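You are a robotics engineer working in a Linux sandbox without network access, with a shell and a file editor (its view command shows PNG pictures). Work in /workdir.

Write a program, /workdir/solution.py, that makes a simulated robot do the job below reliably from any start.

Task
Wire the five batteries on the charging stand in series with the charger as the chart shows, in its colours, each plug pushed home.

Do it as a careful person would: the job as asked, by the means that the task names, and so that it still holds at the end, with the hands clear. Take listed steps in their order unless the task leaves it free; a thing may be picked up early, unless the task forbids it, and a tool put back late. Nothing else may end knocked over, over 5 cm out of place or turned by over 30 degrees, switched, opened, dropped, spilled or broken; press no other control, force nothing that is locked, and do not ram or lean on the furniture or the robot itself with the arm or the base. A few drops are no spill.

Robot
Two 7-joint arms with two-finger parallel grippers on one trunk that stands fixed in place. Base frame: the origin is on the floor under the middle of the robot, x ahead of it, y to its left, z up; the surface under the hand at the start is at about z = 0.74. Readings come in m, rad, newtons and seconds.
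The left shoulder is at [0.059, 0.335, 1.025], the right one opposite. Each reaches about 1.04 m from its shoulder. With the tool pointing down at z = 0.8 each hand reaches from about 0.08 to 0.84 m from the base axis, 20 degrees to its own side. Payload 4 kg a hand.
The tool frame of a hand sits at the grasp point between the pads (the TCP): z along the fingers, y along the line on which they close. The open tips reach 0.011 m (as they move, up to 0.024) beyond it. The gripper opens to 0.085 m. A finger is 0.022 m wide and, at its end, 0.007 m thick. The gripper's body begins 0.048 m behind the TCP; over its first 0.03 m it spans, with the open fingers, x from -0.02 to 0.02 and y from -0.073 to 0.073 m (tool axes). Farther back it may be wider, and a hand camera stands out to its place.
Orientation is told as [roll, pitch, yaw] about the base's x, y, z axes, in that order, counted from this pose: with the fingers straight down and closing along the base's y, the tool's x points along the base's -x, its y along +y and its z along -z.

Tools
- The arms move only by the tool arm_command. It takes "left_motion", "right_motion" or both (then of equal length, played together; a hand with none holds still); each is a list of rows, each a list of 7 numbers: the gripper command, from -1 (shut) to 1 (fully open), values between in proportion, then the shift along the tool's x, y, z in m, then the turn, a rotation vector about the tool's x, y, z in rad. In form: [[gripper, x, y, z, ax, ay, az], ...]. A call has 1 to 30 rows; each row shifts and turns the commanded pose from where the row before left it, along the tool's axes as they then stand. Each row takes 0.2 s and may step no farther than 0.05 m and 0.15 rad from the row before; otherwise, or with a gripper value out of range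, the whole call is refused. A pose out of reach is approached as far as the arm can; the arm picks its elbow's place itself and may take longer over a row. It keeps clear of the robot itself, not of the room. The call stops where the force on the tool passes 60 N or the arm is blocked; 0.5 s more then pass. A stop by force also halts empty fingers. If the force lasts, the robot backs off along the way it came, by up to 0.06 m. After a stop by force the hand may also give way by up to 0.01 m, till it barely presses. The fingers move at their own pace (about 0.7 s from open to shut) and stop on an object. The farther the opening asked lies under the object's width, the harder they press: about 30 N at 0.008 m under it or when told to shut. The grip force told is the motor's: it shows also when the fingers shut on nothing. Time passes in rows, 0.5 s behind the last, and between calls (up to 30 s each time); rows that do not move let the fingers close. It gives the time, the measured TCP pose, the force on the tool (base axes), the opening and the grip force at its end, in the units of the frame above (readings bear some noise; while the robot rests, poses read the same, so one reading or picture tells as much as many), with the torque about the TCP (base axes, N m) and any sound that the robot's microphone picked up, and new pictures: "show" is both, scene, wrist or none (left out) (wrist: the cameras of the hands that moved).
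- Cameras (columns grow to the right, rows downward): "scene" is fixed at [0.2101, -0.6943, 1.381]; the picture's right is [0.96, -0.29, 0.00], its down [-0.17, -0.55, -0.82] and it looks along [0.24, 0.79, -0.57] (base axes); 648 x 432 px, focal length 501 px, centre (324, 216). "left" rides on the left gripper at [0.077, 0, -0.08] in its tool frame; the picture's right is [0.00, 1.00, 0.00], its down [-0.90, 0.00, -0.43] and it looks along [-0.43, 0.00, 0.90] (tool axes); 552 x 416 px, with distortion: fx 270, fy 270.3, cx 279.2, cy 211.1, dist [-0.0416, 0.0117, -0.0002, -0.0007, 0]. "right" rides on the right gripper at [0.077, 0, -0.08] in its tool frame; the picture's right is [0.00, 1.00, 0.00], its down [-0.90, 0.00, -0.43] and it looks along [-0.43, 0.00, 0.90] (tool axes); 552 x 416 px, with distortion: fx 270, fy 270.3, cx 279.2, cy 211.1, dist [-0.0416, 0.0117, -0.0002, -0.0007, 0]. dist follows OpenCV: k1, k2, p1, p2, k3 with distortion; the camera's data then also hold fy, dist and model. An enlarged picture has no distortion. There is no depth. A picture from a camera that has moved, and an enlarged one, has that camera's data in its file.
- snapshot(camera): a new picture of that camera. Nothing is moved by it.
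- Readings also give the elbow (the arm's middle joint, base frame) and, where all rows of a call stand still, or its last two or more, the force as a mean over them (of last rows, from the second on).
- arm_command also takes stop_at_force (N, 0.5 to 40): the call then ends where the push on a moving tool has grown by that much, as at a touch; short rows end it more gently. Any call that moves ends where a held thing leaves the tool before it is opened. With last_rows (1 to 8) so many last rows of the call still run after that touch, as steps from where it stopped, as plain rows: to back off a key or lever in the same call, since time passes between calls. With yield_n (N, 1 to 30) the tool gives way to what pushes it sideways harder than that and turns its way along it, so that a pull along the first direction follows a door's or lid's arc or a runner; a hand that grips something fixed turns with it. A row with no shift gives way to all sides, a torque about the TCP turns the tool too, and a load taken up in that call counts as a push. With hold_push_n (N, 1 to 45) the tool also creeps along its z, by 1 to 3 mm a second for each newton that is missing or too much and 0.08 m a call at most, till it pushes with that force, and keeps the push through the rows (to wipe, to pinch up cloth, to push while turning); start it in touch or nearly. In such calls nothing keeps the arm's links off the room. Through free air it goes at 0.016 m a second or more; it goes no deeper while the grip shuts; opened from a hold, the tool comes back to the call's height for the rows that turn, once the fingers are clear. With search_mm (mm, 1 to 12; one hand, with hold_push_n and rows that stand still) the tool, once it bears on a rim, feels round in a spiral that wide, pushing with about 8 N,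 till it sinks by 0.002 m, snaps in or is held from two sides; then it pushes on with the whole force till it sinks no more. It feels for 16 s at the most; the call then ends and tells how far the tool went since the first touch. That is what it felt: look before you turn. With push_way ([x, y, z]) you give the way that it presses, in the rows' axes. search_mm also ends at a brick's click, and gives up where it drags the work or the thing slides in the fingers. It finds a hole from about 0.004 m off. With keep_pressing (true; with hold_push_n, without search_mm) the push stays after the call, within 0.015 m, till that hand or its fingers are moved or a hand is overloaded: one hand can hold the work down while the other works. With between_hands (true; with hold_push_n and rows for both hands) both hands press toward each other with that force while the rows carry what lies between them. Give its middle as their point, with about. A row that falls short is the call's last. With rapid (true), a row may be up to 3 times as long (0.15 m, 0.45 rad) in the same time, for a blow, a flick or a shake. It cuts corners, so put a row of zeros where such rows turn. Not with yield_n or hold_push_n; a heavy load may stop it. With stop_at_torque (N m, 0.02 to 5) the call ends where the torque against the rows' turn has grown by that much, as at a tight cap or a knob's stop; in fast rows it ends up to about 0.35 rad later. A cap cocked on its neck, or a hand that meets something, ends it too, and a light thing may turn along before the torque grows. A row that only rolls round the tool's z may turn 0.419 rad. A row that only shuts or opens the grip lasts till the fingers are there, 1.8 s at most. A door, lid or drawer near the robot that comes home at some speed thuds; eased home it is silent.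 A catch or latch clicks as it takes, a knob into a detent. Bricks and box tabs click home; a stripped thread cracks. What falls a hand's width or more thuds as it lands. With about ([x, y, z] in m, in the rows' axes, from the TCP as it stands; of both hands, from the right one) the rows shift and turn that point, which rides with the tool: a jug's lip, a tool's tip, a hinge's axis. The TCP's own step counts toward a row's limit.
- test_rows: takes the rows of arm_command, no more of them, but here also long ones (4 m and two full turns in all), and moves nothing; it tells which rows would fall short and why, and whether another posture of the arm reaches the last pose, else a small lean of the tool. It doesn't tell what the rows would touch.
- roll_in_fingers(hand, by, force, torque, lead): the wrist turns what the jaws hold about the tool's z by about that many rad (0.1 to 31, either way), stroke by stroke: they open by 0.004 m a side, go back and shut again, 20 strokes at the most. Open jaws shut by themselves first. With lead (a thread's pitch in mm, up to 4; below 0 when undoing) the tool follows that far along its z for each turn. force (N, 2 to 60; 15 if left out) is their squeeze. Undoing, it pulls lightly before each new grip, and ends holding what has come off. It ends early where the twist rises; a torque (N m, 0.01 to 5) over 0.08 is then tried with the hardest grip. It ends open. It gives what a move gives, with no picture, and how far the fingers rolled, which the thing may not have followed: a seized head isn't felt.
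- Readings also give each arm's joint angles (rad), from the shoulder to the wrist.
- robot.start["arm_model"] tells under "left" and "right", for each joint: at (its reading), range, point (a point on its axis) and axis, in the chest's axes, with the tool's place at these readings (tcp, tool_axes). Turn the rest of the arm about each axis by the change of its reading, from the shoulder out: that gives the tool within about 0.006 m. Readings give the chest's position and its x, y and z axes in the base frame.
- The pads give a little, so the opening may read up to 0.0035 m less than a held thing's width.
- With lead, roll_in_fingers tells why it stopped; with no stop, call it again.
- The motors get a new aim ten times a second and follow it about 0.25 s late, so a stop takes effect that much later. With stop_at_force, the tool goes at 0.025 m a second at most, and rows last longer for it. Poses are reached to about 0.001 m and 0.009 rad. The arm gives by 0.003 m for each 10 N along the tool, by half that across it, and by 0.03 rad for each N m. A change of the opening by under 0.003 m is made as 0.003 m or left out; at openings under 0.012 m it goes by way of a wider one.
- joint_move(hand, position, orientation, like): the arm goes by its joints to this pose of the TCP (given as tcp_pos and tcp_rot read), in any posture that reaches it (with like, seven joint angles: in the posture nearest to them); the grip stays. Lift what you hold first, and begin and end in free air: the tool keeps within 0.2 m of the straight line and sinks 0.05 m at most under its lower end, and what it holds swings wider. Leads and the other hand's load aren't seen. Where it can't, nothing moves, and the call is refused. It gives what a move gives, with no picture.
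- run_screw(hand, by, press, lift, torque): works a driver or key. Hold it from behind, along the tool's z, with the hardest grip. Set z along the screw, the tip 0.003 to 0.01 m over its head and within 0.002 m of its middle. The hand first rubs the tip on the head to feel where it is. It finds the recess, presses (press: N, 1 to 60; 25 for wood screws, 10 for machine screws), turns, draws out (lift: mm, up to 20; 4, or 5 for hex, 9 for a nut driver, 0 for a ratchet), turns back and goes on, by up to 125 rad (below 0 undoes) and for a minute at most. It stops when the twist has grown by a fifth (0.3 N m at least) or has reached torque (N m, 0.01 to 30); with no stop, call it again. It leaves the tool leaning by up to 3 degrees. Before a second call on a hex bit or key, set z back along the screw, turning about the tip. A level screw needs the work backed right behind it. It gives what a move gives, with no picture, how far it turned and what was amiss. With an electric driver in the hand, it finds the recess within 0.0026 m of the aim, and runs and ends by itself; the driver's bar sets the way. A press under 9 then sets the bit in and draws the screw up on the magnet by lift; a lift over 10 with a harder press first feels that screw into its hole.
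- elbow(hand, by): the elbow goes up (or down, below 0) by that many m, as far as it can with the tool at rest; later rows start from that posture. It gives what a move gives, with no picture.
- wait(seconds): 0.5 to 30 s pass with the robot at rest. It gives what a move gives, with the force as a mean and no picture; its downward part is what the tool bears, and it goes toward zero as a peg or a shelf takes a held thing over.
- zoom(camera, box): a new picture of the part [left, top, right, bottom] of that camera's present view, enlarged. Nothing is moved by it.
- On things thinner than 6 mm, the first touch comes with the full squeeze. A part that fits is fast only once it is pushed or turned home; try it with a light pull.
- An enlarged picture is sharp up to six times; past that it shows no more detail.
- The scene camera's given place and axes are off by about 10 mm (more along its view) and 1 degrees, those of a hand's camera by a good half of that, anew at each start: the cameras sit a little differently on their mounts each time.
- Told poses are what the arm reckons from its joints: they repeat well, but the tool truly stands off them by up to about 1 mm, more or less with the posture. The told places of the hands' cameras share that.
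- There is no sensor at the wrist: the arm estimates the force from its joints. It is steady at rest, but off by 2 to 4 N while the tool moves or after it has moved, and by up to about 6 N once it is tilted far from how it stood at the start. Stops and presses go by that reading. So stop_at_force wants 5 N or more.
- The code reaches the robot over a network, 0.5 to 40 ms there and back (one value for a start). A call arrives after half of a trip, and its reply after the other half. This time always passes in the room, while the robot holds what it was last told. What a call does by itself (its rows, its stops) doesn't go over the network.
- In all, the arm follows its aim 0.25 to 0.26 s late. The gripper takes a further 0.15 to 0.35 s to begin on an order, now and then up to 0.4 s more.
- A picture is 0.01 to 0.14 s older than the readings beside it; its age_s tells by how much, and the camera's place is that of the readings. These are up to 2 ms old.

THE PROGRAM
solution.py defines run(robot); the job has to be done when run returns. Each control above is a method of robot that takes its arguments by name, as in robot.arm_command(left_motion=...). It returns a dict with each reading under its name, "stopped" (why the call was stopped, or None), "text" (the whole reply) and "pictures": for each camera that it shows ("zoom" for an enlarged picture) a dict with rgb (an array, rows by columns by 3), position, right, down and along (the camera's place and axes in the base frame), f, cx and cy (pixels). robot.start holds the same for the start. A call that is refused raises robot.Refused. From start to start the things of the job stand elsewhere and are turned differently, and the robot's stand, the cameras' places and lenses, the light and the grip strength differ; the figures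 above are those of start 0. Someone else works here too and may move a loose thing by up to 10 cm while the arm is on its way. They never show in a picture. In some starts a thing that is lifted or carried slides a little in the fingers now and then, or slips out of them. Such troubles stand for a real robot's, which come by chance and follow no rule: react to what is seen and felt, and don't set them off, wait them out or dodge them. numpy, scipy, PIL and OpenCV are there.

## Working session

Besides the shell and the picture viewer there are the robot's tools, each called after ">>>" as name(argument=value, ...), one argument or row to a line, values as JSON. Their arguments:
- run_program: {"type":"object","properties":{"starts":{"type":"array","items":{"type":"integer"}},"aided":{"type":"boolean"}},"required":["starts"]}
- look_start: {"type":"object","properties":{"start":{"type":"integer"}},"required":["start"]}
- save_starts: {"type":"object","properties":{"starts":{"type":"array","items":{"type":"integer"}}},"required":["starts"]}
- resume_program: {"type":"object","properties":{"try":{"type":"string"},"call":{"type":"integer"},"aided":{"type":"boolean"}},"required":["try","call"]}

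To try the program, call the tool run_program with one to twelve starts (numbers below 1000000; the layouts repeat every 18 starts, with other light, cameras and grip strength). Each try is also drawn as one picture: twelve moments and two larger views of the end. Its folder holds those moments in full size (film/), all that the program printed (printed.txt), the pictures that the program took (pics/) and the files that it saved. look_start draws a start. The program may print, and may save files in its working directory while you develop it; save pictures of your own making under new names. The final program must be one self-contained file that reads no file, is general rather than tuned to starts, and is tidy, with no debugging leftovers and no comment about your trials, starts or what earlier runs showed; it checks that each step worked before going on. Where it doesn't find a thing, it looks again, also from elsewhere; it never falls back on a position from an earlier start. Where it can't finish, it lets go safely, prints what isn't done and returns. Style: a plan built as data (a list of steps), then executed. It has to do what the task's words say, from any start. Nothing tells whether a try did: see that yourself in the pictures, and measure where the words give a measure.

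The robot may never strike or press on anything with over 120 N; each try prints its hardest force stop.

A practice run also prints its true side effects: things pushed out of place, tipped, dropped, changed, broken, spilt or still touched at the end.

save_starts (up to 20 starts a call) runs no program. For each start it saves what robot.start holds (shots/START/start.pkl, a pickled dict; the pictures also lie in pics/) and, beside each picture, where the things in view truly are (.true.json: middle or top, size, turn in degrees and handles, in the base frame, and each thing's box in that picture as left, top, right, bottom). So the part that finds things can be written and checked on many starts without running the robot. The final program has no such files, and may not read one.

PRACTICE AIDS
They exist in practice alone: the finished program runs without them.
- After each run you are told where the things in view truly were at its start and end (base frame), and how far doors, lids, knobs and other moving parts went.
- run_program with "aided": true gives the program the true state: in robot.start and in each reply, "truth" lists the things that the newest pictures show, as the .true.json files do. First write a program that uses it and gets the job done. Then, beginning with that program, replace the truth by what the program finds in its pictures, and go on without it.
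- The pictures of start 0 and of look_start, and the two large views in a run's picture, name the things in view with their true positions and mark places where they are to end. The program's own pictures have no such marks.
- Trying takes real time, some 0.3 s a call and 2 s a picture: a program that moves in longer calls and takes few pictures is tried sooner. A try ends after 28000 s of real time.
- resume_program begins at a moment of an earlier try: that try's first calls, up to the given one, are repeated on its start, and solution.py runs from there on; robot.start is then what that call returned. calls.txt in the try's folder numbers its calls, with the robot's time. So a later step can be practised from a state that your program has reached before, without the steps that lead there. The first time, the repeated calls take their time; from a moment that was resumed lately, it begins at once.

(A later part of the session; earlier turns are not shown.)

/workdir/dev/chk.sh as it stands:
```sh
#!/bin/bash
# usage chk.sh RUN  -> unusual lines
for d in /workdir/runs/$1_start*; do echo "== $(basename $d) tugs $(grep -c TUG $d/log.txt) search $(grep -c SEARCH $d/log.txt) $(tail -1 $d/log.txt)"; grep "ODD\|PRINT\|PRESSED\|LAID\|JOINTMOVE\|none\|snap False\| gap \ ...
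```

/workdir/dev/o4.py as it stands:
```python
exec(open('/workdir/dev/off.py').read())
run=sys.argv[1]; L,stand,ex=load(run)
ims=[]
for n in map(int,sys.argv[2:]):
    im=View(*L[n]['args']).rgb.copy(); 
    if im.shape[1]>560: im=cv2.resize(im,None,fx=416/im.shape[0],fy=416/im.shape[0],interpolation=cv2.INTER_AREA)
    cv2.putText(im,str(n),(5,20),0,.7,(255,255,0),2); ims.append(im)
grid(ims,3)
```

>>> run_program(
  starts=[7,8,9,10,11,30,31,14,15,16,17,18],
)

```text
start 7: the program ran to its end; ended at 869 s after 508 calls; force stops 0; side effects: none; picture: runs/017_start7/film.png
truly, at the start (base frame, m): red lead middle [0.375, 0.183, 0.743]; red plug middle [0.474, 0.193, 0.747], turned -96.0 degrees; red plug middle [0.47, 0.151, 0.747], turned -96.0 degrees; blue lead middle [0.374, 0.317, 0.743]; blue plug middle [0.473, 0.326, 0.747], turned -97.0 degrees; blue plug middle [0.468, 0.284, 0.747], turned -97.0 degrees; blue lead middle [0.336, 0.077, 0.743]; blue plug middle [0.436, 0.073, 0.747], turned -105.0 degrees; blue plug middle [0.425, 0.032, 0.747], turned -105.0 degrees; blue lead middle [0.312, -0.064, 0.743]; blue plug middle [0.403, -0.024, 0.747], turned -79.0 degrees; blue plug middle [0.411, -0.065, 0.747], turned -79.0 degrees; blue lead middle [0.303, -0.289, 0.743]; blue plug middle [0.402, -0.281, 0.747], turned -98.0 degrees; blue plug middle [0.397, -0.323, 0.747], turned -98.0 degrees; black lead middle [0.347, -0.212, 0.743]
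truly, at the end (base frame, m): red lead middle [0.435, 0.225, 0.787]; red plug middle [0.53, 0.27, 0.802], turned -90.0 degrees; red plug middle [0.53, 0.184, 0.802], turned -90.0 degrees; blue lead middle [0.434, 0.12, 0.787]; blue plug middle [0.53, 0.148, 0.802], turned -89.0 degrees; blue plug middle [0.53, 0.096, 0.802], turned -89.0 degrees; blue lead middle [0.46, 0.013, 0.792]; blue plug middle [0.53, 0.06, 0.802], turned -90.0 degrees; blue plug middle [0.53, -0.028, 0.802], turned -90.0 degrees; blue lead middle [0.444, -0.026, 0.782]; blue plug middle [0.53, 0.008, 0.802], turned -91.0 degrees; blue plug middle [0.53, -0.08, 0.802], turned -90.0 degrees; blue lead middle [0.435, -0.159, 0.786]; blue plug middle [0.53, -0.116, 0.802], turned -90.0 degrees; blue plug middle [0.53, -0.204, 0.802], turned -89.0 degrees; black lead middle [0.437, -0.228, 0.787]
The blue plug for minus of battery 3: the fingers do not hold the plug. Looking again.
All twelve plugs are home, wired as the chart shows.
real 1105

start 8: the program ran to its end; ended at 575 s after 372 calls; force stops 0; side effects: none; picture: runs/017_start8/film.png
truly, at the start (base frame, m): red lead middle [0.503, 0.197, 0.743]; red plug middle [0.602, 0.197, 0.747], turned -102.0 degrees; red plug middle [0.593, 0.156, 0.747], turned -102.0 degrees; blue lead middle [0.537, 0.345, 0.743]; blue plug middle [0.636, 0.33, 0.747], turned -111.0 degrees; blue plug middle [0.621, 0.291, 0.747], turned -111.0 degrees; blue lead middle [0.527, 0.094, 0.743]; blue plug middle [0.619, 0.054, 0.747], turned -126.0 degrees; blue plug middle [0.594, 0.02, 0.747], turned -126.0 degrees; blue lead middle [0.517, -0.127, 0.743]; blue plug middle [0.602, -0.073, 0.747], turned -70.0 degrees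; blue plug middle [0.616, -0.113, 0.747], turned -70.0 degrees; blue lead middle [0.54, -0.369, 0.743]; blue plug middle [0.635, -0.335, 0.747], turned -83.0 degrees; blue plug middle [0.64, -0.377, 0.747], turned -83.0 degrees; black lead middle [0.538, -0.187, 0.743]
truly, at the end (base frame, m): red lead middle [0.586, 0.22, 0.788]; red plug middle [0.68, 0.27, 0.802], turned -90.0 degrees; red plug middle [0.68, 0.184, 0.802], turned -91.0 degrees; blue lead middle [0.584, 0.12, 0.786]; blue plug middle [0.68, 0.148, 0.802], turned -91.0 degrees; blue plug middle [0.68, 0.096, 0.802], turned -90.0 degrees; blue lead middle [0.585, 0.015, 0.786]; blue plug middle [0.68, 0.06, 0.802], turned -91.0 degrees; blue plug middle [0.68, -0.028, 0.802], turned -90.0 degrees; blue lead middle [0.585, -0.035, 0.788]; blue plug middle [0.68, 0.008, 0.802], turned -90.0 degrees; blue plug middle [0.68, -0.08, 0.802], turned -90.0 degrees; blue lead middle [0.587, -0.161, 0.781]; blue plug middle [0.68, -0.116, 0.802], turned -90.0 degrees; blue plug middle [0.68, -0.204, 0.802], turned -90.0 degrees; black lead middle [0.6, -0.223, 0.793]
All twelve plugs are home, wired as the chart shows.
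real 792

start 9: the program ran to its end; ended at 803 s after 472 calls; force stops 0; side effects: none; picture: runs/017_start9/film.png
truly, at the start (base frame, m): red lead middle [0.301, 0.12, 0.743]; red plug middle [0.391, 0.162, 0.747], turned -77.0 degrees; red plug middle [0.401, 0.121, 0.747], turned -77.0 degrees; blue lead middle [0.327, 0.315, 0.743]; blue plug middle [0.427, 0.308, 0.747], turned -106.0 degrees; blue plug middle [0.415, 0.268, 0.747], turned -106.0 degrees; blue lead middle [0.312, -0.003, 0.743]; blue plug middle [0.401, 0.042, 0.747], turned -75.0 degrees; blue plug middle [0.411, 0.001, 0.747], turned -75.0 degrees; blue lead middle [0.385, -0.076, 0.743]; blue plug middle [0.485, -0.074, 0.747], turned -101.0 degrees; blue plug middle [0.477, -0.116, 0.747], turned -101.0 degrees; blue lead middle [0.342, -0.283, 0.743]; blue plug middle [0.441, -0.27, 0.747], turned -95.0 degrees; blue plug middle [0.437, -0.311, 0.747], turned -95.0 degrees; black lead middle [0.334, -0.173, 0.743]
truly, at the end (base frame, m): red lead middle [0.449, 0.227, 0.779]; red plug middle [0.53, 0.27, 0.802], turned -90.0 degrees; red plug middle [0.53, 0.184, 0.802], turned -90.0 degrees; blue lead middle [0.434, 0.121, 0.786]; blue plug middle [0.53, 0.148, 0.802], turned -91.0 degrees; blue plug middle [0.53, 0.096, 0.802], turned -90.0 degrees; blue lead middle [0.435, 0.017, 0.786]; blue plug middle [0.53, 0.06, 0.802], turned -90.0 degrees; blue plug middle [0.53, -0.028, 0.802], turned -90.0 degrees; blue lead middle [0.435, -0.035, 0.786]; blue plug middle [0.53, 0.008, 0.802], turned -90.0 degrees; blue plug middle [0.53, -0.08, 0.802], turned -90.0 degrees; blue lead middle [0.436, -0.16, 0.785]; blue plug middle [0.53, -0.116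, 0.802], turned -90.0 degrees; blue plug middle [0.53, -0.204, 0.802], turned -90.0 degrees; black lead middle [0.452, -0.224, 0.79]
All twelve plugs are home, wired as the chart shows.
real 1058

start 10: the program ran to its end; ended at 623 s after 380 calls; force stops 0; side effects: none; picture: runs/017_start10/film.png
truly, at the start (base frame, m): red lead middle [0.491, 0.087, 0.743]; red plug middle [0.59, 0.098, 0.747], turned -96.0 degrees; red plug middle [0.586, 0.056, 0.747], turned -96.0 degrees; blue lead middle [0.426, 0.206, 0.743]; blue plug middle [0.52, 0.239, 0.747], turned -83.0 degrees; blue plug middle [0.526, 0.198, 0.747], turned -83.0 degrees; blue lead middle [0.438, -0.037, 0.743]; blue plug middle [0.536, -0.017, 0.747], turned -91.0 degrees; blue plug middle [0.535, -0.059, 0.747], turned -91.0 degrees; blue lead middle [0.482, -0.145, 0.743]; blue plug middle [0.573, -0.118, 0.747], turned -76.0 degrees; blue plug middle [0.583, -0.159, 0.747], turned -76.0 degrees; blue lead middle [0.444, -0.268, 0.743]; blue plug middle [0.542, -0.288, 0.747], turned -114.0 degrees; blue plug middle [0.525, -0.326, 0.747], turned -114.0 degrees; black lead middle [0.38, -0.179, 0.743]
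truly, at the end (base frame, m): red lead middle [0.55, 0.173, 0.781]; red plug middle [0.63, 0.22, 0.802], turned -90.0 degrees; red plug middle [0.63, 0.134, 0.802], turned -90.0 degrees; blue lead middle [0.534, 0.07, 0.788]; blue plug middle [0.63, 0.098, 0.802], turned -90.0 degrees; blue plug middle [0.63, 0.046, 0.802], turned -90.0 degrees; blue lead middle [0.535, -0.033, 0.787]; blue plug middle [0.63, 0.01, 0.802], turned -90.0 degrees; blue plug middle [0.63, -0.078, 0.802], turned -90.0 degrees; blue lead middle [0.536, -0.075, 0.79]; blue plug middle [0.63, -0.042, 0.802], turned -90.0 degrees; blue plug middle [0.63, -0.13, 0.802], turned -90.0 degrees; blue lead middle [0.535, -0.21, 0.785]; blue plug middle [0.63, -0.166, 0.802], turned -90.0 degrees; blue plug middle [0.63, -0.254, 0.802], turned -90.0 degrees; black lead middle [0.555, -0.272, 0.795]
All twelve plugs are home, wired as the chart shows.
real 809

start 11: the program ran to its end; ended at 861 s after 519 calls; force stops 8, the hardest at 88 N; side effects: none; picture: runs/017_start11/film.png
truly, at the start (base frame, m): red lead middle [0.401, 0.199, 0.743]; red plug middle [0.5, 0.195, 0.747], turned -104.0 degrees; red plug middle [0.49, 0.154, 0.747], turned -104.0 degrees; blue lead middle [0.449, 0.365, 0.743]; blue plug middle [0.544, 0.332, 0.747], turned -121.0 degrees; blue plug middle [0.522, 0.297, 0.747], turned -121.0 degrees; blue lead middle [0.381, 0.056, 0.743]; blue plug middle [0.477, 0.081, 0.747], turned -88.0 degrees; blue plug middle [0.479, 0.039, 0.747], turned -88.0 degrees; blue lead middle [0.424, -0.051, 0.743]; blue plug middle [0.524, -0.045, 0.747], turned -99.0 degrees; blue plug middle [0.518, -0.087, 0.747], turned -99.0 degrees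; blue lead middle [0.428, -0.326, 0.743]; blue plug middle [0.523, -0.294, 0.747], turned -84.0 degrees; blue plug middle [0.527, -0.336, 0.747], turned -84.0 degrees; black lead middle [0.346, -0.15, 0.743]
truly, at the end (base frame, m): red lead middle [0.485, 0.224, 0.788]; red plug middle [0.58, 0.27, 0.802], turned -90.0 degrees; red plug middle [0.58, 0.184, 0.802], turned -91.0 degrees; blue lead middle [0.484, 0.121, 0.786]; blue plug middle [0.58, 0.148, 0.802], turned -91.0 degrees; blue plug middle [0.58, 0.096, 0.802], turned -90.0 degrees; blue lead middle [0.486, 0.015, 0.785]; blue plug middle [0.58, 0.06, 0.802], turned -90.0 degrees; blue plug middle [0.58, -0.028, 0.802], turned -90.0 degrees; blue lead middle [0.487, -0.029, 0.789]; blue plug middle [0.58, 0.008, 0.802], turned -90.0 degrees; blue plug middle [0.58, -0.08, 0.802], turned -90.0 degrees; blue lead middle [0.498, -0.172, 0.802]; blue plug middle [0.58, -0.116, 0.802], turned -90.0 degrees; blue plug middle [0.58, -0.204, 0.802], turned 90.0 degrees; black lead middle [0.486, -0.228, 0.796]
All twelve plugs are home, wired as the chart shows.
real 1142

start 30: the program ran to its end; ended at 1248 s after 675 calls; force stops 0; side effects: none; picture: runs/017_start30/film.png
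truly, at the start (base frame, m): red lead middle [0.377, 0.04, 0.743]; red plug middle [0.476, 0.043, 0.747], turned -100.0 degrees; red plug middle [0.469, 0.002, 0.747], turned -100.0 degrees; blue lead middle [0.372, 0.144, 0.743]; blue plug middle [0.436, 0.221, 0.747], turned -52.0 degrees; blue plug middle [0.462, 0.188, 0.747], turned -52.0 degrees; blue lead middle [0.357, -0.111, 0.743]; blue plug middle [0.441, -0.058, 0.747], turned -70.0 degrees; blue plug middle [0.456, -0.097, 0.747], turned -70.0 degrees; blue lead middle [0.333, -0.171, 0.747]; blue plug middle [0.416, -0.126, 0.748], turned 127.0 degrees; blue plug middle [0.43, -0.169, 0.747], turned 86.0 degrees; blue lead middle [0.257, -0.354, 0.743]; blue plug middle [0.354, -0.33, 0.747], turned -89.0 degrees; blue plug middle [0.355, -0.372, 0.747], turned -89.0 degrees; black lead middle [0.361, -0.235, 0.743]
truly, at the end (base frame, m): red lead middle [0.45, 0.126, 0.779]; red plug middle [0.53, 0.17, 0.802], turned -90.0 degrees; red plug middle [0.53, 0.084, 0.802], turned -90.0 degrees; blue lead middle [0.434, 0.02, 0.786]; blue plug middle [0.53, 0.048, 0.802], turned -90.0 degrees; blue plug middle [0.53, -0.004, 0.802], turned -90.0 degrees; blue lead middle [0.439, -0.092, 0.791]; blue plug middle [0.53, -0.04, 0.802], turned -90.0 degrees; blue plug middle [0.53, -0.128, 0.802], turned -90.0 degrees; blue lead middle [0.438, -0.137, 0.779]; blue plug middle [0.529, -0.18, 0.802], turned 91.0 degrees; blue plug middle [0.529, -0.092, 0.802], turned 90.0 degrees; blue lead middle [0.437, -0.261, 0.781]; blue plug middle [0.53, -0.216, 0.802], turned -90.0 degrees; blue plug middle [0.53, -0.304, 0.802], turned -90.0 degrees; black lead middle [0.449, -0.325, 0.794]
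The blue plug for plus of battery 4: the plug slipped out of the fingers. Looking again.
All twelve plugs are home, wired as the chart shows.
real 1368

start 31: the program ran to its end; ended at 779 s after 450 calls; force stops 0; side effects: none; picture: runs/017_start31/film.png
truly, at the start (base frame, m): red lead middle [0.469, 0.147, 0.743]; red plug middle [0.568, 0.16, 0.747], turned -94.0 degrees; red plug middle [0.565, 0.119, 0.747], turned -94.0 degrees; blue lead middle [0.397, 0.225, 0.743]; blue plug middle [0.495, 0.243, 0.747], turned -92.0 degrees; blue plug middle [0.494, 0.201, 0.747], turned -92.0 degrees; blue lead middle [0.471, -0.012, 0.745]; blue plug middle [0.555, 0.049, 0.747], turned -65.0 degrees; blue plug middle [0.564, 0.008, 0.747], turned -63.0 degrees; blue lead middle [0.455, -0.065, 0.745]; blue plug middle [0.552, -0.049, 0.747], turned -91.0 degrees; blue plug middle [0.553, -0.079, 0.747], turned -88.0 degrees; blue lead middle [0.458, -0.318, 0.743]; blue plug middle [0.558, -0.311, 0.747], turned -98.0 degrees; blue plug middle [0.552, -0.353, 0.747], turned -98.0 degrees; black lead middle [0.433, -0.176, 0.743]
truly, at the end (base frame, m): red lead middle [0.535, 0.225, 0.787]; red plug middle [0.63, 0.27, 0.802], turned -90.0 degrees; red plug middle [0.63, 0.184, 0.802], turned -90.0 degrees; blue lead middle [0.534, 0.12, 0.788]; blue plug middle [0.63, 0.148, 0.802], turned -90.0 degrees; blue plug middle [0.63, 0.096, 0.802], turned -90.0 degrees; blue lead middle [0.543, 0.002, 0.771]; blue plug middle [0.63, 0.06, 0.802], turned -90.0 degrees; blue plug middle [0.629, -0.029, 0.802], turned -89.0 degrees; blue lead middle [0.535, -0.036, 0.788]; blue plug middle [0.63, 0.008, 0.802], turned -90.0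 degrees; blue plug middle [0.63, -0.08, 0.802], turned -90.0 degrees; blue lead middle [0.536, -0.161, 0.784]; blue plug middle [0.63, -0.116, 0.802], turned -90.0 degrees; blue plug middle [0.63, -0.204, 0.802], turned -90.0 degrees; black lead middle [0.552, -0.224, 0.791]
All twelve plugs are home, wired as the chart shows.
real 1026

start 14: the program ran to its end; ended at 646 s after 384 calls; force stops 0; side effects: none; picture: runs/017_start14/film.png
truly, at the start (base frame, m): red lead middle [0.485, 0.185, 0.743]; red plug middle [0.574, 0.229, 0.747], turned -76.0 degrees; red plug middle [0.584, 0.189, 0.747], turned -76.0 degrees; blue lead middle [0.42, 0.352, 0.743]; blue plug middle [0.52, 0.357, 0.747], turned -99.0 degrees; blue plug middle [0.513, 0.316, 0.747], turned -99.0 degrees; blue lead middle [0.446, 0.042, 0.747]; blue plug middle [0.52, 0.113, 0.747], turned -55.0 degrees; blue plug middle [0.542, 0.066, 0.748], turned -64.0 degrees; blue lead middle [0.439, 0.033, 0.743]; blue plug middle [0.539, 0.02, 0.747], turned -109.0 degrees; blue plug middle [0.522, -0.022, 0.747], turned -111.0 degrees; blue lead middle [0.433, -0.237, 0.743]; blue plug middle [0.532, -0.221, 0.747], turned -93.0 degrees; blue plug middle [0.53, -0.263, 0.747], turned -93.0 degrees; black lead middle [0.405, -0.143, 0.743]
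truly, at the end (base frame, m): red lead middle [0.549, 0.273, 0.783]; red plug middle [0.63, 0.32, 0.802], turned -90.0 degrees; red plug middle [0.63, 0.234, 0.802], turned -90.0 degrees; blue lead middle [0.534, 0.17, 0.786]; blue plug middle [0.63, 0.198, 0.802], turned -90.0 degrees; blue plug middle [0.63, 0.146, 0.802], turned -90.0 degrees; blue lead middle [0.535, 0.065, 0.786]; blue plug middle [0.63, 0.11, 0.802], turned -90.0 degrees; blue plug middle [0.63, 0.022, 0.802], turned -90.0 degrees; blue lead middle [0.536, 0.02, 0.789]; blue plug middle [0.63, 0.058, 0.802], turned -91.0 degrees; blue plug middle [0.63, -0.03, 0.802], turned -90.0 degrees; blue lead middle [0.537, -0.111, 0.782]; blue plug middle [0.63, -0.066, 0.802], turned -90.0 degrees; blue plug middle [0.63, -0.154, 0.802], turned -90.0 degrees; black lead middle [0.551, -0.173, 0.792]
All twelve plugs are home, wired as the chart shows.
real 854

start 15: the program ran to its end; ended at 651 s after 401 calls; force stops 0; side effects: none; picture: runs/017_start15/film.png
truly, at the start (base frame, m): red lead middle [0.341, 0.154, 0.743]; red plug middle [0.44, 0.139, 0.747], turned -111.0 degrees; red plug middle [0.425, 0.1, 0.747], turned -111.0 degrees; blue lead middle [0.316, 0.22, 0.743]; blue plug middle [0.416, 0.23, 0.747], turned -96.0 degrees; blue plug middle [0.411, 0.188, 0.747], turned -97.0 degrees; blue lead middle [0.313, -0.017, 0.743]; blue plug middle [0.413, -0.009, 0.747], turned -98.0 degrees; blue plug middle [0.407, -0.051, 0.747], turned -98.0 degrees; blue lead middle [0.38, -0.138, 0.745]; blue plug middle [0.474, -0.107, 0.747], turned -87.0 degrees; blue plug middle [0.477, -0.149, 0.747], turned -87.0 degrees; blue lead middle [0.334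, -0.385, 0.743]; blue plug middle [0.414, -0.326, 0.747], turned -66.0 degrees; blue plug middle [0.431, -0.364, 0.747], turned -66.0 degrees; black lead middle [0.28, -0.138, 0.743]
truly, at the end (base frame, m): red lead middle [0.45, 0.173, 0.78]; red plug middle [0.53, 0.22, 0.802], turned -90.0 degrees; red plug middle [0.53, 0.134, 0.802], turned -90.0 degrees; blue lead middle [0.434, 0.07, 0.787]; blue plug middle [0.53, 0.098, 0.802], turned -90.0 degrees; blue plug middle [0.53, 0.046, 0.802], turned -90.0 degrees; blue lead middle [0.435, -0.036, 0.787]; blue plug middle [0.53, 0.01, 0.802], turned -90.0 degrees; blue plug middle [0.53, -0.078, 0.802], turned -90.0 degrees; blue lead middle [0.435, -0.088, 0.788]; blue plug middle [0.53, -0.042, 0.802], turned -90.0 degrees; blue plug middle [0.53, -0.13, 0.802], turned -90.0 degrees; blue lead middle [0.437, -0.21, 0.78]; blue plug middle [0.53, -0.166, 0.802], turned -90.0 degrees; blue plug middle [0.53, -0.254, 0.802], turned -90.0 degrees; black lead middle [0.45, -0.276, 0.793]
All twelve plugs are home, wired as the chart shows.
real 885

start 16: the program ran to its end; ended at 708 s after 416 calls; force stops 0; side effects: none; picture: runs/017_start16/film.png
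truly, at the start (base frame, m): red lead middle [0.465, 0.144, 0.743]; red plug middle [0.566, 0.141, 0.747], turned -110.0 degrees; red plug middle [0.552, 0.102, 0.747], turned -110.0 degrees; blue lead middle [0.383, 0.253, 0.743]; blue plug middle [0.474, 0.21, 0.747], turned -128.0 degrees; blue plug middle [0.448, 0.177, 0.747], turned -128.0 degrees; blue lead middle [0.453, -0.004, 0.743]; blue plug middle [0.549, 0.022, 0.747], turned -87.0 degrees; blue plug middle [0.552, -0.02, 0.747], turned -87.0 degrees; blue lead middle [0.442, -0.134, 0.743]; blue plug middle [0.533, -0.092, 0.747], turned -78.0 degrees; blue plug middle [0.542, -0.133, 0.747], turned -78.0 degrees; blue lead middle [0.451, -0.355, 0.743]; blue plug middle [0.535, -0.301, 0.747], turned -70.0 degrees; blue plug middle [0.549, -0.34, 0.747], turned -70.0 degrees; black lead middle [0.409, -0.225, 0.743]
truly, at the end (base frame, m): red lead middle [0.551, 0.168, 0.782]; red plug middle [0.63, 0.22, 0.802], turned -90.0 degrees; red plug middle [0.63, 0.134, 0.802], turned -90.0 degrees; blue lead middle [0.534, 0.069, 0.788]; blue plug middle [0.63, 0.097, 0.802], turned -89.0 degrees; blue plug middle [0.63, 0.046, 0.802], turned -90.0 degrees; blue lead middle [0.536, -0.036, 0.784]; blue plug middle [0.63, 0.01, 0.802], turned -90.0 degrees; blue plug middle [0.63, -0.078, 0.802], turned -90.0 degrees; blue lead middle [0.572, -0.053, 0.79]; blue plug middle [0.63, -0.042, 0.802], turned -89.0 degrees; blue plug middle [0.63, -0.13, 0.802], turned -91.0 degrees; blue lead middle [0.536, -0.211, 0.784]; blue plug middle [0.63, -0.166, 0.802], turned -90.0 degrees; blue plug middle [0.63, -0.254, 0.802], turned -90.0 degrees; black lead middle [0.551, -0.273, 0.793]
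The blue plug for minus of battery 3: the hand does not get there with the plug. Looking again.
All twelve plugs are home, wired as the chart shows.
real 969

start 17: the program ran to its end; ended at 796 s after 476 calls; force stops 0; side effects: none; picture: runs/017_start17/film.png
truly, at the start (base frame, m): red lead middle [0.344, 0.103, 0.743]; red plug middle [0.441, 0.125, 0.747], turned -89.0 degrees; red plug middle [0.442, 0.083, 0.747], turned -89.0 degrees; blue lead middle [0.344, 0.207, 0.743]; blue plug middle [0.432, 0.254, 0.747], turned -74.0 degrees; blue plug middle [0.443, 0.214, 0.747], turned -74.0 degrees; blue lead middle [0.367, 0.007, 0.743]; blue plug middle [0.465, 0.026, 0.747], turned -92.0 degrees; blue plug middle [0.464, -0.016, 0.747], turned -92.0 degrees; blue lead middle [0.379, -0.133, 0.743]; blue plug middle [0.479, -0.124, 0.747], turned -97.0 degrees; blue plug middle [0.473, -0.166, 0.747], turned -97.0 degrees; blue lead middle [0.34, -0.368, 0.743]; blue plug middle [0.438, -0.35, 0.747], turned -92.0 degrees; blue plug middle [0.437, -0.392, 0.747], turned -92.0 degrees; black lead middle [0.379, -0.262, 0.743]
truly, at the end (base frame, m): red lead middle [0.436, 0.174, 0.786]; red plug middle [0.53, 0.22, 0.802], turned -90.0 degrees; red plug middle [0.53, 0.134, 0.802], turned -90.0 degrees; blue lead middle [0.434, 0.071, 0.787]; blue plug middle [0.53, 0.098, 0.802], turned -90.0 degrees; blue plug middle [0.53, 0.046, 0.802], turned -90.0 degrees; blue lead middle [0.435, -0.036, 0.785]; blue plug middle [0.53, 0.01, 0.802], turned -90.0 degrees; blue plug middle [0.53, -0.078, 0.802], turned -90.0 degrees; blue lead middle [0.435, -0.085, 0.787]; blue plug middle [0.53, -0.042, 0.802], turned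 -90.0 degrees; blue plug middle [0.53, -0.13, 0.802], turned -90.0 degrees; blue lead middle [0.435, -0.209, 0.787]; blue plug middle [0.53, -0.166, 0.802], turned -90.0 degrees; blue plug middle [0.53, -0.254, 0.802], turned -90.0 degrees; black lead middle [0.44, -0.267, 0.789]
All twelve plugs are home, wired as the chart shows.
real 1029

start 18: the program ran to its end; ended at 705 s after 412 calls; force stops 0; side effects: none; picture: runs/017_start18/film.png
truly, at the start (base frame, m): red lead middle [0.326, 0.207, 0.743]; red plug middle [0.42, 0.239, 0.747], turned -81.0 degrees; red plug middle [0.424, 0.21, 0.747], turned -77.0 degrees; blue lead middle [0.262, 0.2, 0.745]; blue plug middle [0.344, 0.258, 0.747], turned -66.0 degrees; blue plug middle [0.362, 0.211, 0.747], turned -73.0 degrees; blue lead middle [0.392, 0.082, 0.743]; blue plug middle [0.491, 0.098, 0.747], turned -93.0 degrees; blue plug middle [0.488, 0.056, 0.747], turned -93.0 degrees; blue lead middle [0.319, -0.042, 0.743]; blue plug middle [0.408, 0.003, 0.747], turned -74.0 degrees; blue plug middle [0.419, -0.038, 0.747], turned -78.0 degrees; blue lead middle [0.318, -0.215, 0.743]; blue plug middle [0.418, -0.22, 0.747], turned -105.0 degrees; blue plug middle [0.407, -0.26, 0.747], turned -105.0 degrees; black lead middle [0.29, -0.159, 0.746]
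truly, at the end (base frame, m): red lead middle [0.449, 0.274, 0.781]; red plug middle [0.53, 0.32, 0.802], turned -90.0 degrees; red plug middle [0.53, 0.234, 0.802], turned -90.0 degrees; blue lead middle [0.454, 0.163, 0.775]; blue plug middle [0.53, 0.198, 0.802], turned -90.0 degrees; blue plug middle [0.53, 0.146, 0.802], turned -90.0 degrees; blue lead middle [0.435, 0.064, 0.786]; blue plug middle [0.53, 0.11, 0.802], turned -90.0 degrees; blue plug middle [0.53, 0.022, 0.802], turned -90.0 degrees; blue lead middle [0.435, 0.015, 0.788]; blue plug middle [0.53, 0.058, 0.802], turned -90.0 degrees; blue plug middle [0.53, -0.03, 0.802], turned -90.0 degrees; blue lead middle [0.435, -0.11, 0.787]; blue plug middle [0.53, -0.066, 0.802], turned -90.0 degrees; blue plug middle [0.53, -0.154, 0.802], turned -90.0 degrees; black lead middle [0.444, -0.179, 0.799]
All twelve plugs are home, wired as the chart shows.
real 947
```

```bash
cd /workdir; dev/chk.sh 017 215
```

```text
== 017_start10 tugs 4 search 0 [ 623s c380 v101] real 809
== 017_start11 tugs 6 search 2 [ 861s c519 v142] real 1142
[ 412s c260 v68]   ODD r err [33.7 66.4  3.3] F [4.8 0.8 1. ] op 0.0037 gf 31.7 stopped in row 10 (right hand): the force on the tool changed by as mu  [-0.047, 0.712, -0.431, 1.936, 0.511, 0.586, 2.503]
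[ 436s c273 v71]   ODD r err [52.6 50.4  2. ] F [2.6 0.4 0.3] op 0.0041 gf 31.5 stopped in row 17 (right hand): the force on the tool changed by as mu  [-0.061, 0.703, -0.415, 1.974, 0.51, 0.562, 2.283]
[ 438s c275 v71]   ODD r err [ 4.   1.5 -1.3] F [ 9.9  1.3 -7.3] op 0.0237 gf 1.8   [-0.14, 0.585, -0.527, 1.909, 0.415, 0.759, 2.36]
[ 441s c276 v71]   ODD r err [ -15.9   76.8 -106. ] F [ 10.2   2.5 -19.7] op 0.0644 gf 0.0 stopped in row 4 (right hand): the force on the tool passed its limit   [-0.162, 0.602, -0.555, 1.73, 0.37, 1.011, 2.405]
[ 442s c277 v71]   ODD r err [  43.5  292.7 -174.9] F [  9.    2.2 -21.4] op 0.0633 gf 0.0 stopped in row 3 (right hand): the force on the tool passed its limit   [-0.134, 0.635, -0.553, 1.642, 0.372, 1.122, 2.384]
[ 442s c278 v71] JOINTMOVE right [-0.134, 0.635, -0.553, 1.642, 0.372, 1.122, 2.384]
[ 445s c279 v71]   ODD r err [  1.7  43.5 -99.6] F [  5.7   3.5 -21.6] op 0.0844 gf 0.1 stopped in row 3 (right hand): the force on the tool passed its limit   [-0.175, 0.717, -0.539, 1.511, 0.368, 1.276, 2.384]
[ 447s c281 v72]   ODD r err [ 72.6  -1.6 -50.7] F [ 14.9   8.1 -24.2] op 0.0818 gf 0.1 stopped in row 5 (right hand): the force on the tool passed its limit  heard: pop [-0.159, 0.476, -0.646, 1.737, 0.351, 1.073, 
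[ 448s c282 v72]   ODD r err [  28.5  301.5 -124.3] F [ 12.4  12.6 -24.5] op 0.0847 gf 0.0 stopped in row 3 (right hand): the force on the tool passed its limit   [-0.145, 0.482, -0.609, 1.709, 0.377, 1.119, 2.169]
[ 448s c283 v72] JOINTMOVE right [-0.145, 0.482, -0.609, 1.709, 0.377, 1.119, 2.169]
[ 451s c284 v72]   ODD r err [ 75.2 -16.1 -45.2] F [ 13.5  11.2 -27.4] op 0.0847 gf 0.0 stopped in row 3 (right hand): the force on the tool passed its limit   [-0.094, 0.459, -0.564, 1.723, 0.365, 1.108, 2.157]
[ 452s c286 v73]   ODD r err [-8.3 -4.4 18.9] F [-1.4  0.8 -0.4] op 0.0851 gf 0.1  heard: pop [0.01, 0.674, -0.7, 1.225, 0.209, 1.517, 2.374]
[ 456s c287 v73]   ODD r err [ 0.5  1.  -5.6] F [ 0.6 -0.1 -1.9] op 0.0851 gf 0.1   [-0.766, 0.332, -0.37, 1.454, 0.122, 1.381, 2.332]
[ 459s c289 v74] CHOICE none
[ 468s c291 v75] gap 10 blue None
[ 471s c295 v77] gap 8 blue None
== 017_start14 tugs 4 search 0 [ 646s c384 v103] real 854
[   5s c3 v0] JOINTMOVE left [0.339, 0.775, 1.724, 1.485, -0.778, 1.737, -3.056]
== 017_start15 tugs 5 search 0 [ 651s c401 v104] real 885
[ 266s c172 v47]   ODD l err [ 0.4 -2.1  2.4] F [0.9 0.  1.1] op 0.0851 gf 0.0   [-0.693, 0.312, -0.269, 1.442, 0.087, 1.396, 2.365]
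== 017_start16 tugs 4 search 2 [ 708s c416 v105] real 969
[ 214s c127 v39]   ODD l err [1.8 0.5 3.4] F [0.  1.4 2.8] op 0.0213 gf 0.7   [0.935, 1.045, 0.353, 1.194, -0.874, 1.0, -1.351]
[ 218s c129 v39]   ODD l err [-0.9  0.1 -3.4] F [ 0.7 -0.5 -1.9] op 0.0137 gf 23.8   [0.939, 0.923, 0.401, 1.176, -0.827, 1.133, -1.403]
[ 222s c131 v39]   ODD l err [ -94.3 -116.4   -3. ] F [-0.7  0.8  0. ] op 0.0137 gf 24.3   [0.766, 1.361, 0.396, 0.237, -0.672, 1.874, -0.754]
[ 224s c133 v39]   ODD l err [  8.  -36.2  69. ] F [ 1.   0.2 -1.1] op 0.0137 gf 23.9   [0.735, 1.393, 0.375, 0.044, -0.688, 2.004, -0.843]
[ 226s c135 v39]   ODD l err [-28.4  -1.6 -62.9] F [ 0.8  0.2 -1.1] op 0.0228 gf 0.0   [0.733, 1.393, 0.374, 0.04, -0.688, 2.005, -0.845]
[ 226s c135 v39] PRINT The blue plug for minus of battery 3: the hand does not get there with the plug. Looking again.
[ 233s c136 v39]   ODD l err [  34.4 -696.3 -169.8] F [-0.8  1.  -0.6] op 0.0847 gf 0.1   [0.723, 1.358, 0.049, 0.019, -0.38, 2.04, -0.871]
[ 233s c137 v39] JOINTMOVE left [0.723, 1.358, 0.049, 0.019, -0.38, 2.04, -0.871]
[ 296s c158 v44]   ODD r err [ 6.6 -5.5 -0.7] F [ 1.4  1.1 -0.2] op 0.0228 gf 0.0   [0.129, 0.871, -0.871, 1.412, 1.014, 1.082, 1.918]
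== 017_start17 tugs 11 search 1 [ 796s c476 v122] real 1029
== 017_start18 tugs 6 search 1 [ 705s c412 v106] real 947
[ 273s c164 v45]   ODD l err [  50.  -119.     4.5] F [-0.5  2.3  2.5] op 0.0029 gf 33.3 stopped in row 13 (left hand): the force on the tool changed by as muc  [0.229, 0.63, -0.108, 2.039, 0.148, 0.48, 2.047]
[ 436s c260 v68]   ODD l err [-2.4  0.6 -2.5] F [-0.9  2.9 -0.1] op 0.0188 gf 0.0   [0.766, 0.833, -0.665, 1.496, 0.564, 1.018, 1.346]
[ 510s c292 v75]   ODD r err [0.4 0.7 3.7] F [ 0.2 -1.7  3.2] op 0.0217 gf 0.1 stopped in row 6 (right hand): the force on the tool changed by as muc  [-0.255, 0.653, -0.417, 2.295, -0.094, 0.075, 1.107]
[ 546s c315 v80]   ODD r err [-0.8  3.2  7.4] F [-2.3  0.4  4.7] op 0.0213 gf 0.1 stopped in row 6 (right hand): the force on the tool changed by as muc  [0.871, 0.757, 0.447, 1.885, -0.026, 0.62, 1.316]
== 017_start30 tugs 16 search 0 [1248s c675 v177] real 1368
[ 181s c118 v39]   ODD l err [-3.1 -0.5  6.4] F [-3.7  2.5  4.1] op 0.0244 gf 0.2 stopped in row 6 (left hand): the force on the tool changed by as much  [0.925, 0.908, -0.093, 1.484, 0.749, 0.621, 1.641]
[ 182s c119 v39]   ODD l err [-1.3 -1.2  3. ] F [-7.4  1.7  9. ] op 0.0244 gf 1.1   [0.92, 0.916, -0.098, 1.473, 0.745, 0.625, 1.644]
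[ 185s c121 v39]   ODD l err [  3.7   0.3 -13.8] F [  2.4  -3.5 -17.1] op 0.014 gf 29.2   [0.867, 0.791, -0.185, 1.466, 0.688, 0.749, 1.749]
[ 188s c122 v39]   ODD l err [14.2 20.1  6. ] F [ 9.8 22.7 -2. ] op 0.0136 gf 29.6   [0.97, 0.897, -0.145, 1.283, 0.681, 0.906, 1.644]
[ 191s c123 v39]   ODD l err [-17.2 -21.2   5.1] F [0.9 0.7 2. ] op 0.0032 gf 29.9  heard: pop [1.121, 0.899, -0.12, 1.419, 0.7, 0.75, 1.459]
[ 194s c125 v39] PRINT The blue plug for plus of battery 4: the plug slipped out of the fingers. Looking again.
[ 204s c131 v42] gap 6 blue None
[ 251s c151 v48] LAID
[ 291s c171 v54] LAID
[ 926s c502 v129]   ODD r err [-1.  -0.6 -2.8] F [-0.2  0.3  1.7] op 0.0188 gf 0.0   [1.129, 0.817, 0.36, 1.353, -0.3, 1.033, -1.997]
[1090s c584 v151]   ODD l err [114.2   1.4   4.2] F [ 2.4 -0.1  3. ] op 0.0056 gf 30.0 stopped in row 8 (left hand): the force on the tool changed by as much  [0.67, 1.129, -0.801, 1.189, 1.018, 1.365, 0.665]
[1116s c597 v154]   ODD l err [27.1  0.9  2.6] F [ 4.3 -0.1  1.1] op 0.0032 gf 29.9 stopped in row 14 (left hand): the force on the tool changed by as muc  [0.798, 0.897, -0.271, 1.405, 0.286, 0.873, -1.501]
== 017_start31 tugs 9 search 1 [ 779s c450 v116] real 1026
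[ 183s c113 v35]   ODD l err [43.6 40.9  1.8] F [ 3.1  1.5 -1.5] op 0.0032 gf 26.2 stopped in row 19 (left hand): the force on the tool changed by as muc  [0.396, 1.056, -0.653, 1.234, 0.654, 1.059, 2.023]
[ 215s c127 v38]   ODD r err [73.3 72.   2.5] F [2.8 2.9 0.4] op 0.0035 gf 25.9 stopped in row 18 (right hand): the force on the tool changed by as mu  [0.003, 1.124, -1.058, 1.511, 1.049, 1.134, 2.152]
[ 218s c129 v38]   ODD r err [-3.4 -3.2 -4.9] F [-0.3  0.  -1.4] op 0.0229 gf 0.1   [-0.016, 1.026, -1.121, 1.464, 0.946, 1.246, 2.218]
[ 247s c141 v41]   ODD l err [72.  71.1  1.9] F [ 0.9  2.1 -0.9] op 0.0032 gf 26.1 stopped in row 20 (left hand): the force on the tool changed by as muc  [0.433, 1.045, -0.583, 1.213, 0.59, 1.045, 1.67]
[ 254s c143 v41]   ODD l err [-2.2 -1.3 -2.2] F [-1.   0.3 -3.2] op 0.0223 gf 0.0   [0.422, 0.96, -0.623, 1.162, 0.541, 1.176, 1.709]
[ 743s c424 v104]   ODD l err [ 2.6 -1.3  1.1] F [-0.4  0.  -2.4] op 0.0229 gf 0.0   [-0.155, 0.614, -0.518, 1.677, 0.621, 0.747, 2.475]
== 017_start7 tugs 10 search 1 [ 869s c508 v129] real 1105
[ 140s c80 v27]   ODD l err [ 3.9 -1.2 -0.9] F [-0.5  1.1 -2.2] op 0.0228 gf 0.1   [0.356, 0.593, -0.45, 1.681, 0.595, 0.829, 2.065]
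[ 272s c152 v43] inserted snap False
[ 278s c154 v44] gap 5 blue None
[ 336s c179 v51]   ODD l err [-0.6 -0.8  3.1] F [-2.9  2.6  6.8] op 0.024 gf 1.0   [0.44, 0.948, -0.667, 1.625, 1.096, 0.656, 2.08]
[ 344s c182 v51]   ODD l err [ 0.8  0.7 -4.1] F [-0.3 -0.8 -1.7] op 0.0228 gf 0.0   [0.377, 0.829, -0.764, 1.665, 0.991, 0.744, 2.154]
[ 344s c182 v51] PRINT The blue plug for minus of battery 3: the fingers do not hold the plug. Looking again.
== 017_start8 tugs 3 search 0 [ 575s c372 v98] real 792
== 017_start9 tugs 11 search 0 [ 804s c472 v122] real 1058
```

```bash
cd /workdir && sed -n '/c24[0-9] /,/c300 /p' runs/017_start11/log.txt | grep -v "  mv\|ODD" | cut -c1-260; python3 dev/o4.py 017_start11 65 66 67 68 69 70 71 72 73
```

```text
[ 384s c241 v65] held8 black dtip [ 0.6 -0.  -0.1] dtilt -0.008 dyaw -0.000 score 0.53
[ 393s c249 v65] inserted snap True
[ 399s c255 v68] scene11 3.3s @9-bla(0.570,-0.165,0.746 y22 p0 s0.78) m100 LONE ['blu(0.581,-0.082,0.746 y176 p0 s0.42)']
[ 399s c255 v68] TUG 1.8s bla(0.570,-0.165,0.746 y22 p0 s0.78) -> 11 right cov 0.05 pinch [ 0.4737 -0.1986  0.7666] pull [-0.0383 -0.0924  0.    ] yaw -0.08 cost 5.50
[ 420s c268 v71] scene12 4.1s @9-bla(0.567,-0.209,0.745 y-9 p0 s0.78) m97 LONE []
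[ 420s c268 v71] TUG 1.6s bla(0.567,-0.209,0.745 y-9 p0 s0.78) -> 11 right cov 0.11 pinch [ 0.4969 -0.195   0.7642] pull [-0.0919 -0.0919  0.    ] yaw 0.16 cost 6.42
[ 442s c278 v71] JOINTMOVE right [-0.134, 0.635, -0.553, 1.642, 0.372, 1.122, 2.384]
[ 448s c283 v72] JOINTMOVE right [-0.145, 0.482, -0.609, 1.709, 0.377, 1.119, 2.169]
[ 459s c289 v74] scene13 3.0s  LONE ['@9']
[ 459s c289 v74] CHOICE none
[ 468s c291 v75] gap 10 blue None
[ 470s c293 v76] gap 9 black 0.0
[ 471s c295 v77] gap 8 blue None
[ 473s c297 v78] gap 7 blue 0.0
[ 475s c299 v79] gap 6 blue 0.0
[ 476s c301 v80] gap 5 blue 0.0
[ 484s c304 v81] gap 4 blue 0.0
[ 486s c306 v82] gap 3 blue 0.0
[ 488s c308 v83] gap 2 blue 0.0
[ 506s c321 v89] scene14 7.9s red(0.510,0.193,0.746 y-13 p0 s0.80)-red(0.499,0.152,0.746 y-14 p0 s0.78) m106 | @9-bla(0.562,-0.265,0.745 y-28 p0 s0.82) m102 LONE []
[ 506s c321 v89] MOVE 0.1s bla(0.562,-0.265,0.745 y-28 p0 s0.82) -> 11 right cov None tilt 0.30 back 0.017 w 0.024 sh 0.0000 rev 0 dir 1 cost -0.08
[ 516s c323 v90] again [-0.5  0.5  0. ] -0.04 0.79
[ 525s c329 v91] held9 black dtip [ 0.1 -0.1 -0.7] dtilt -0.027 dyaw 0.000 score 0.52
[ 534s c337 v91] inserted snap True
[ 543s c344 v94] scene15 8.4s red(0.510,0.193,0.746 y-13 p0 s0.83)-red(0.499,0.152,0.746 y-14 p0 s0.72) m108 | blu(0.549,-0.044,0.746 y43 p0 s0.70)-blu(0.527,-0.085,0.751 y107 p12 s0.57) m22 LONE ['blu(0.582,0.053,0.745 y-175 p-12 s0.43)']
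[ 543s c344 v94] MOVE 1.7s red(0.510,0.193,0.746 y-13 p0 s0.83) -> 0 left cov None tilt 0.30 back 0.017 w 0.024 sh 0.0000 rev 0 dir 1 cost -0.08
[ 555s c346 v95] again [ 1.6 -0.4  0. ] -0.00 0.79
[ 564s c352 v96] held10 red dtip [-1.6  0.6  0.4] dtilt -0.008 dyaw -0.002 score 0.65
[ 572s c360 v96] inserted snap True
[ 578s c366 v99] scene16 6.9s @0-red(0.500,0.146,0.746 y-57 p0 s0.73) m102 | blu(0.550,-0.044,0.746 y40 p0 s0.71)-blu(0.527,-0.085,0.750 y108 p10 s0.58) m45 LONE ['blu(0.582,0.053,0.745 y-170 p-13 s0.44)']
[ 578s c366 v99] TUG 1.6s red(0.500,0.146,0.746 y-57 p0 s0.73) -> 1 left cov 0.0 pinch [0.4533 0.2232 0.7642] pull [-0.0707  0.0707  0.    ] yaw 2.18 cost 0.91
[ 610s c379 v102] scene17 6.5s @0-red(0.414,0.204,0.746 y-85 p0 s0.81) m102 | blu(0.549,-0.044,0.747 y42 p4 s0.67)-blu(0.528,-0.086,0.749 y106 p8 s0.57) m22 LONE ['blu(0.521,-0.074,0.757 y-20 p-65 s0.43)']
[ 610s c379 v102] MOVE 0.2s red(0.414,0.204,0.746 y-85 p0 s0.81) -> 1 left cov None tilt 0.30 back 0.017 w 0.024 sh 0.0000 rev 1 dir 1 cost 0.29
[ 621s c381 v103] again [-0.7 -0.4  0. ] 0.00 0.82
[ 630s c387 v104] held11 red dtip [-2.5  1.9  0.6] dtilt 0.052 dyaw -0.002 score 0.81
[ 638s c394 v104] inserted snap True
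[ 640s c396 v105] gap 0 red 0.0
[ 642s c398 v106] gap 1 red 0.0
[ 643s c400 v107] gap 2 blue 0.0
[ 645s c402 v108] gap 3 blue 0.0
[ 647s c404 v109] gap 4 blue 0.0
[ 648s c406 v110] gap 5 blue 0.0
[ 650s c408 v111] gap 6 blue 0.0
[ 658s c411 v112] gap 7 blue 0.0
[ 660s c413 v113] gap 9 black 0.0
[ 662s c415 v114] gap 11 black 0.0
[ 671s c421 v117] scene18 5.0s blu(0.549,-0.044,0.746 y40 p0 s0.64)-blu(0.522,-0.080,0.752 y113 p11 s0.59) m46 LONE ['blu(0.541,-0.034,0.848 y-176 p18 s0.56)', 'blu(0.581,0.020,0.745 y172 p-7 s0.44)']
[ 671s c421 v117] TUG 1.4s blu(0.549,-0.044,0.746 y40 p0 s0.64) -> 8 right cov 0.015 pinch [ 0.5106 -0.1156  0.7836] pull [-0.1571 -0.0651  0.    ] yaw 4.76 cost 2.06
[ 713s c437 v120] scene19 4.6s blu(0.378,-0.154,0.754 y113 p16 s0.76)-blu(0.391,-0.108,0.750 y46 p7 s0.73) m41 LONE ['blu(0.582,0.012,0.746 y174 p0 s0.41)']
[ 713s c437 v120] MOVE 0.4s blu(0.391,-0.108,0.750 y46 p7 s0.73) -> 8 left cov None tilt 0.33 back 0.017 w 0.024 sh 0.0000 rev 0 dir 1 cost 0.14
[ 726s c440 v121] again [0.7 0.7 0. ] -0.01 0.76
[ 736s c446 v122] held12 blue dtip [-1.2  0.2  0.3] dtilt 0.006 dyaw -0.000 score 0.68
[ 744s c454 v122] inserted snap True
[ 756s c461 v125] scene20 5.1s @8-blu(0.395,-0.129,0.746 y86 p0 s0.75) m55 LONE []
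[ 756s c461 v125] TUG 2.1s blu(0.395,-0.129,0.746 y86 p0 s0.75) -> 10 right cov 0.075 pinch [ 0.5039 -0.1511  0.8152] pull [0.0153 0.037  0.    ] yaw 2.48 cost 2.49
[ 784s c474 v128] scene21 5.1s @8-blu(0.395,-0.122,0.747 y89 p0 s0.76) m54 LONE []
[ 784s c474 v128] MOVE 0.2s blu(0.395,-0.122,0.747 y89 p0 s0.76) -> 10 right cov None tilt 0.30 back 0.017 w 0.024 sh 0.0000 rev 0 dir 1 cost -0.06
[ 798s c477 v129] again [2.  2.8 0. ] -0.00 0.72
[ 813s c484 v130] held13 blue dtip [ 0.3 -0.6  1.3] dtilt 0.019 dyaw -0.007 score 0.54
[ 820s c487 v130] SEARCH time: 819.6 / left_tcp_pos: [0.4396, 0.539, 1.0598] / left_tcp_rot: [-0.005, -0.002, 1.199] / left_ft_force: [-0.8, 0.6, -0.9] / left_mean force: [-0.84, -0.13, -1.64] / left_wrist_torque: [0.12, -0.14, -0.04] / left_opening: 0.0851 / 
[ 825s c493 v130] inserted snap True
[ 831s c495 v131] gap 11 black 0.0
[ 833s c497 v132] gap 10 blue 0.0
[ 834s c499 v133] gap 9 black 0.0
[ 836s c501 v134] gap 8 blue 0.0
[ 838s c503 v135] gap 7 blue 0.0
[ 840s c505 v136] gap 6 blue 0.0
[ 841s c507 v137] gap 5 blue 0.0
[ 850s c510 v138] gap 4 blue 0.0
[ 852s c512 v139] gap 3 blue 0.0
[ 854s c514 v140] gap 2 blue 0.0
[ 856s c516 v141] gap 1 red 0.0
[ 857s c518 v142] gap 0 red 0.0
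[ 861s c519 v142] PRINT All twelve plugs are home, wired as the chart shows.
[ 861s c519 v142] real 1142
```

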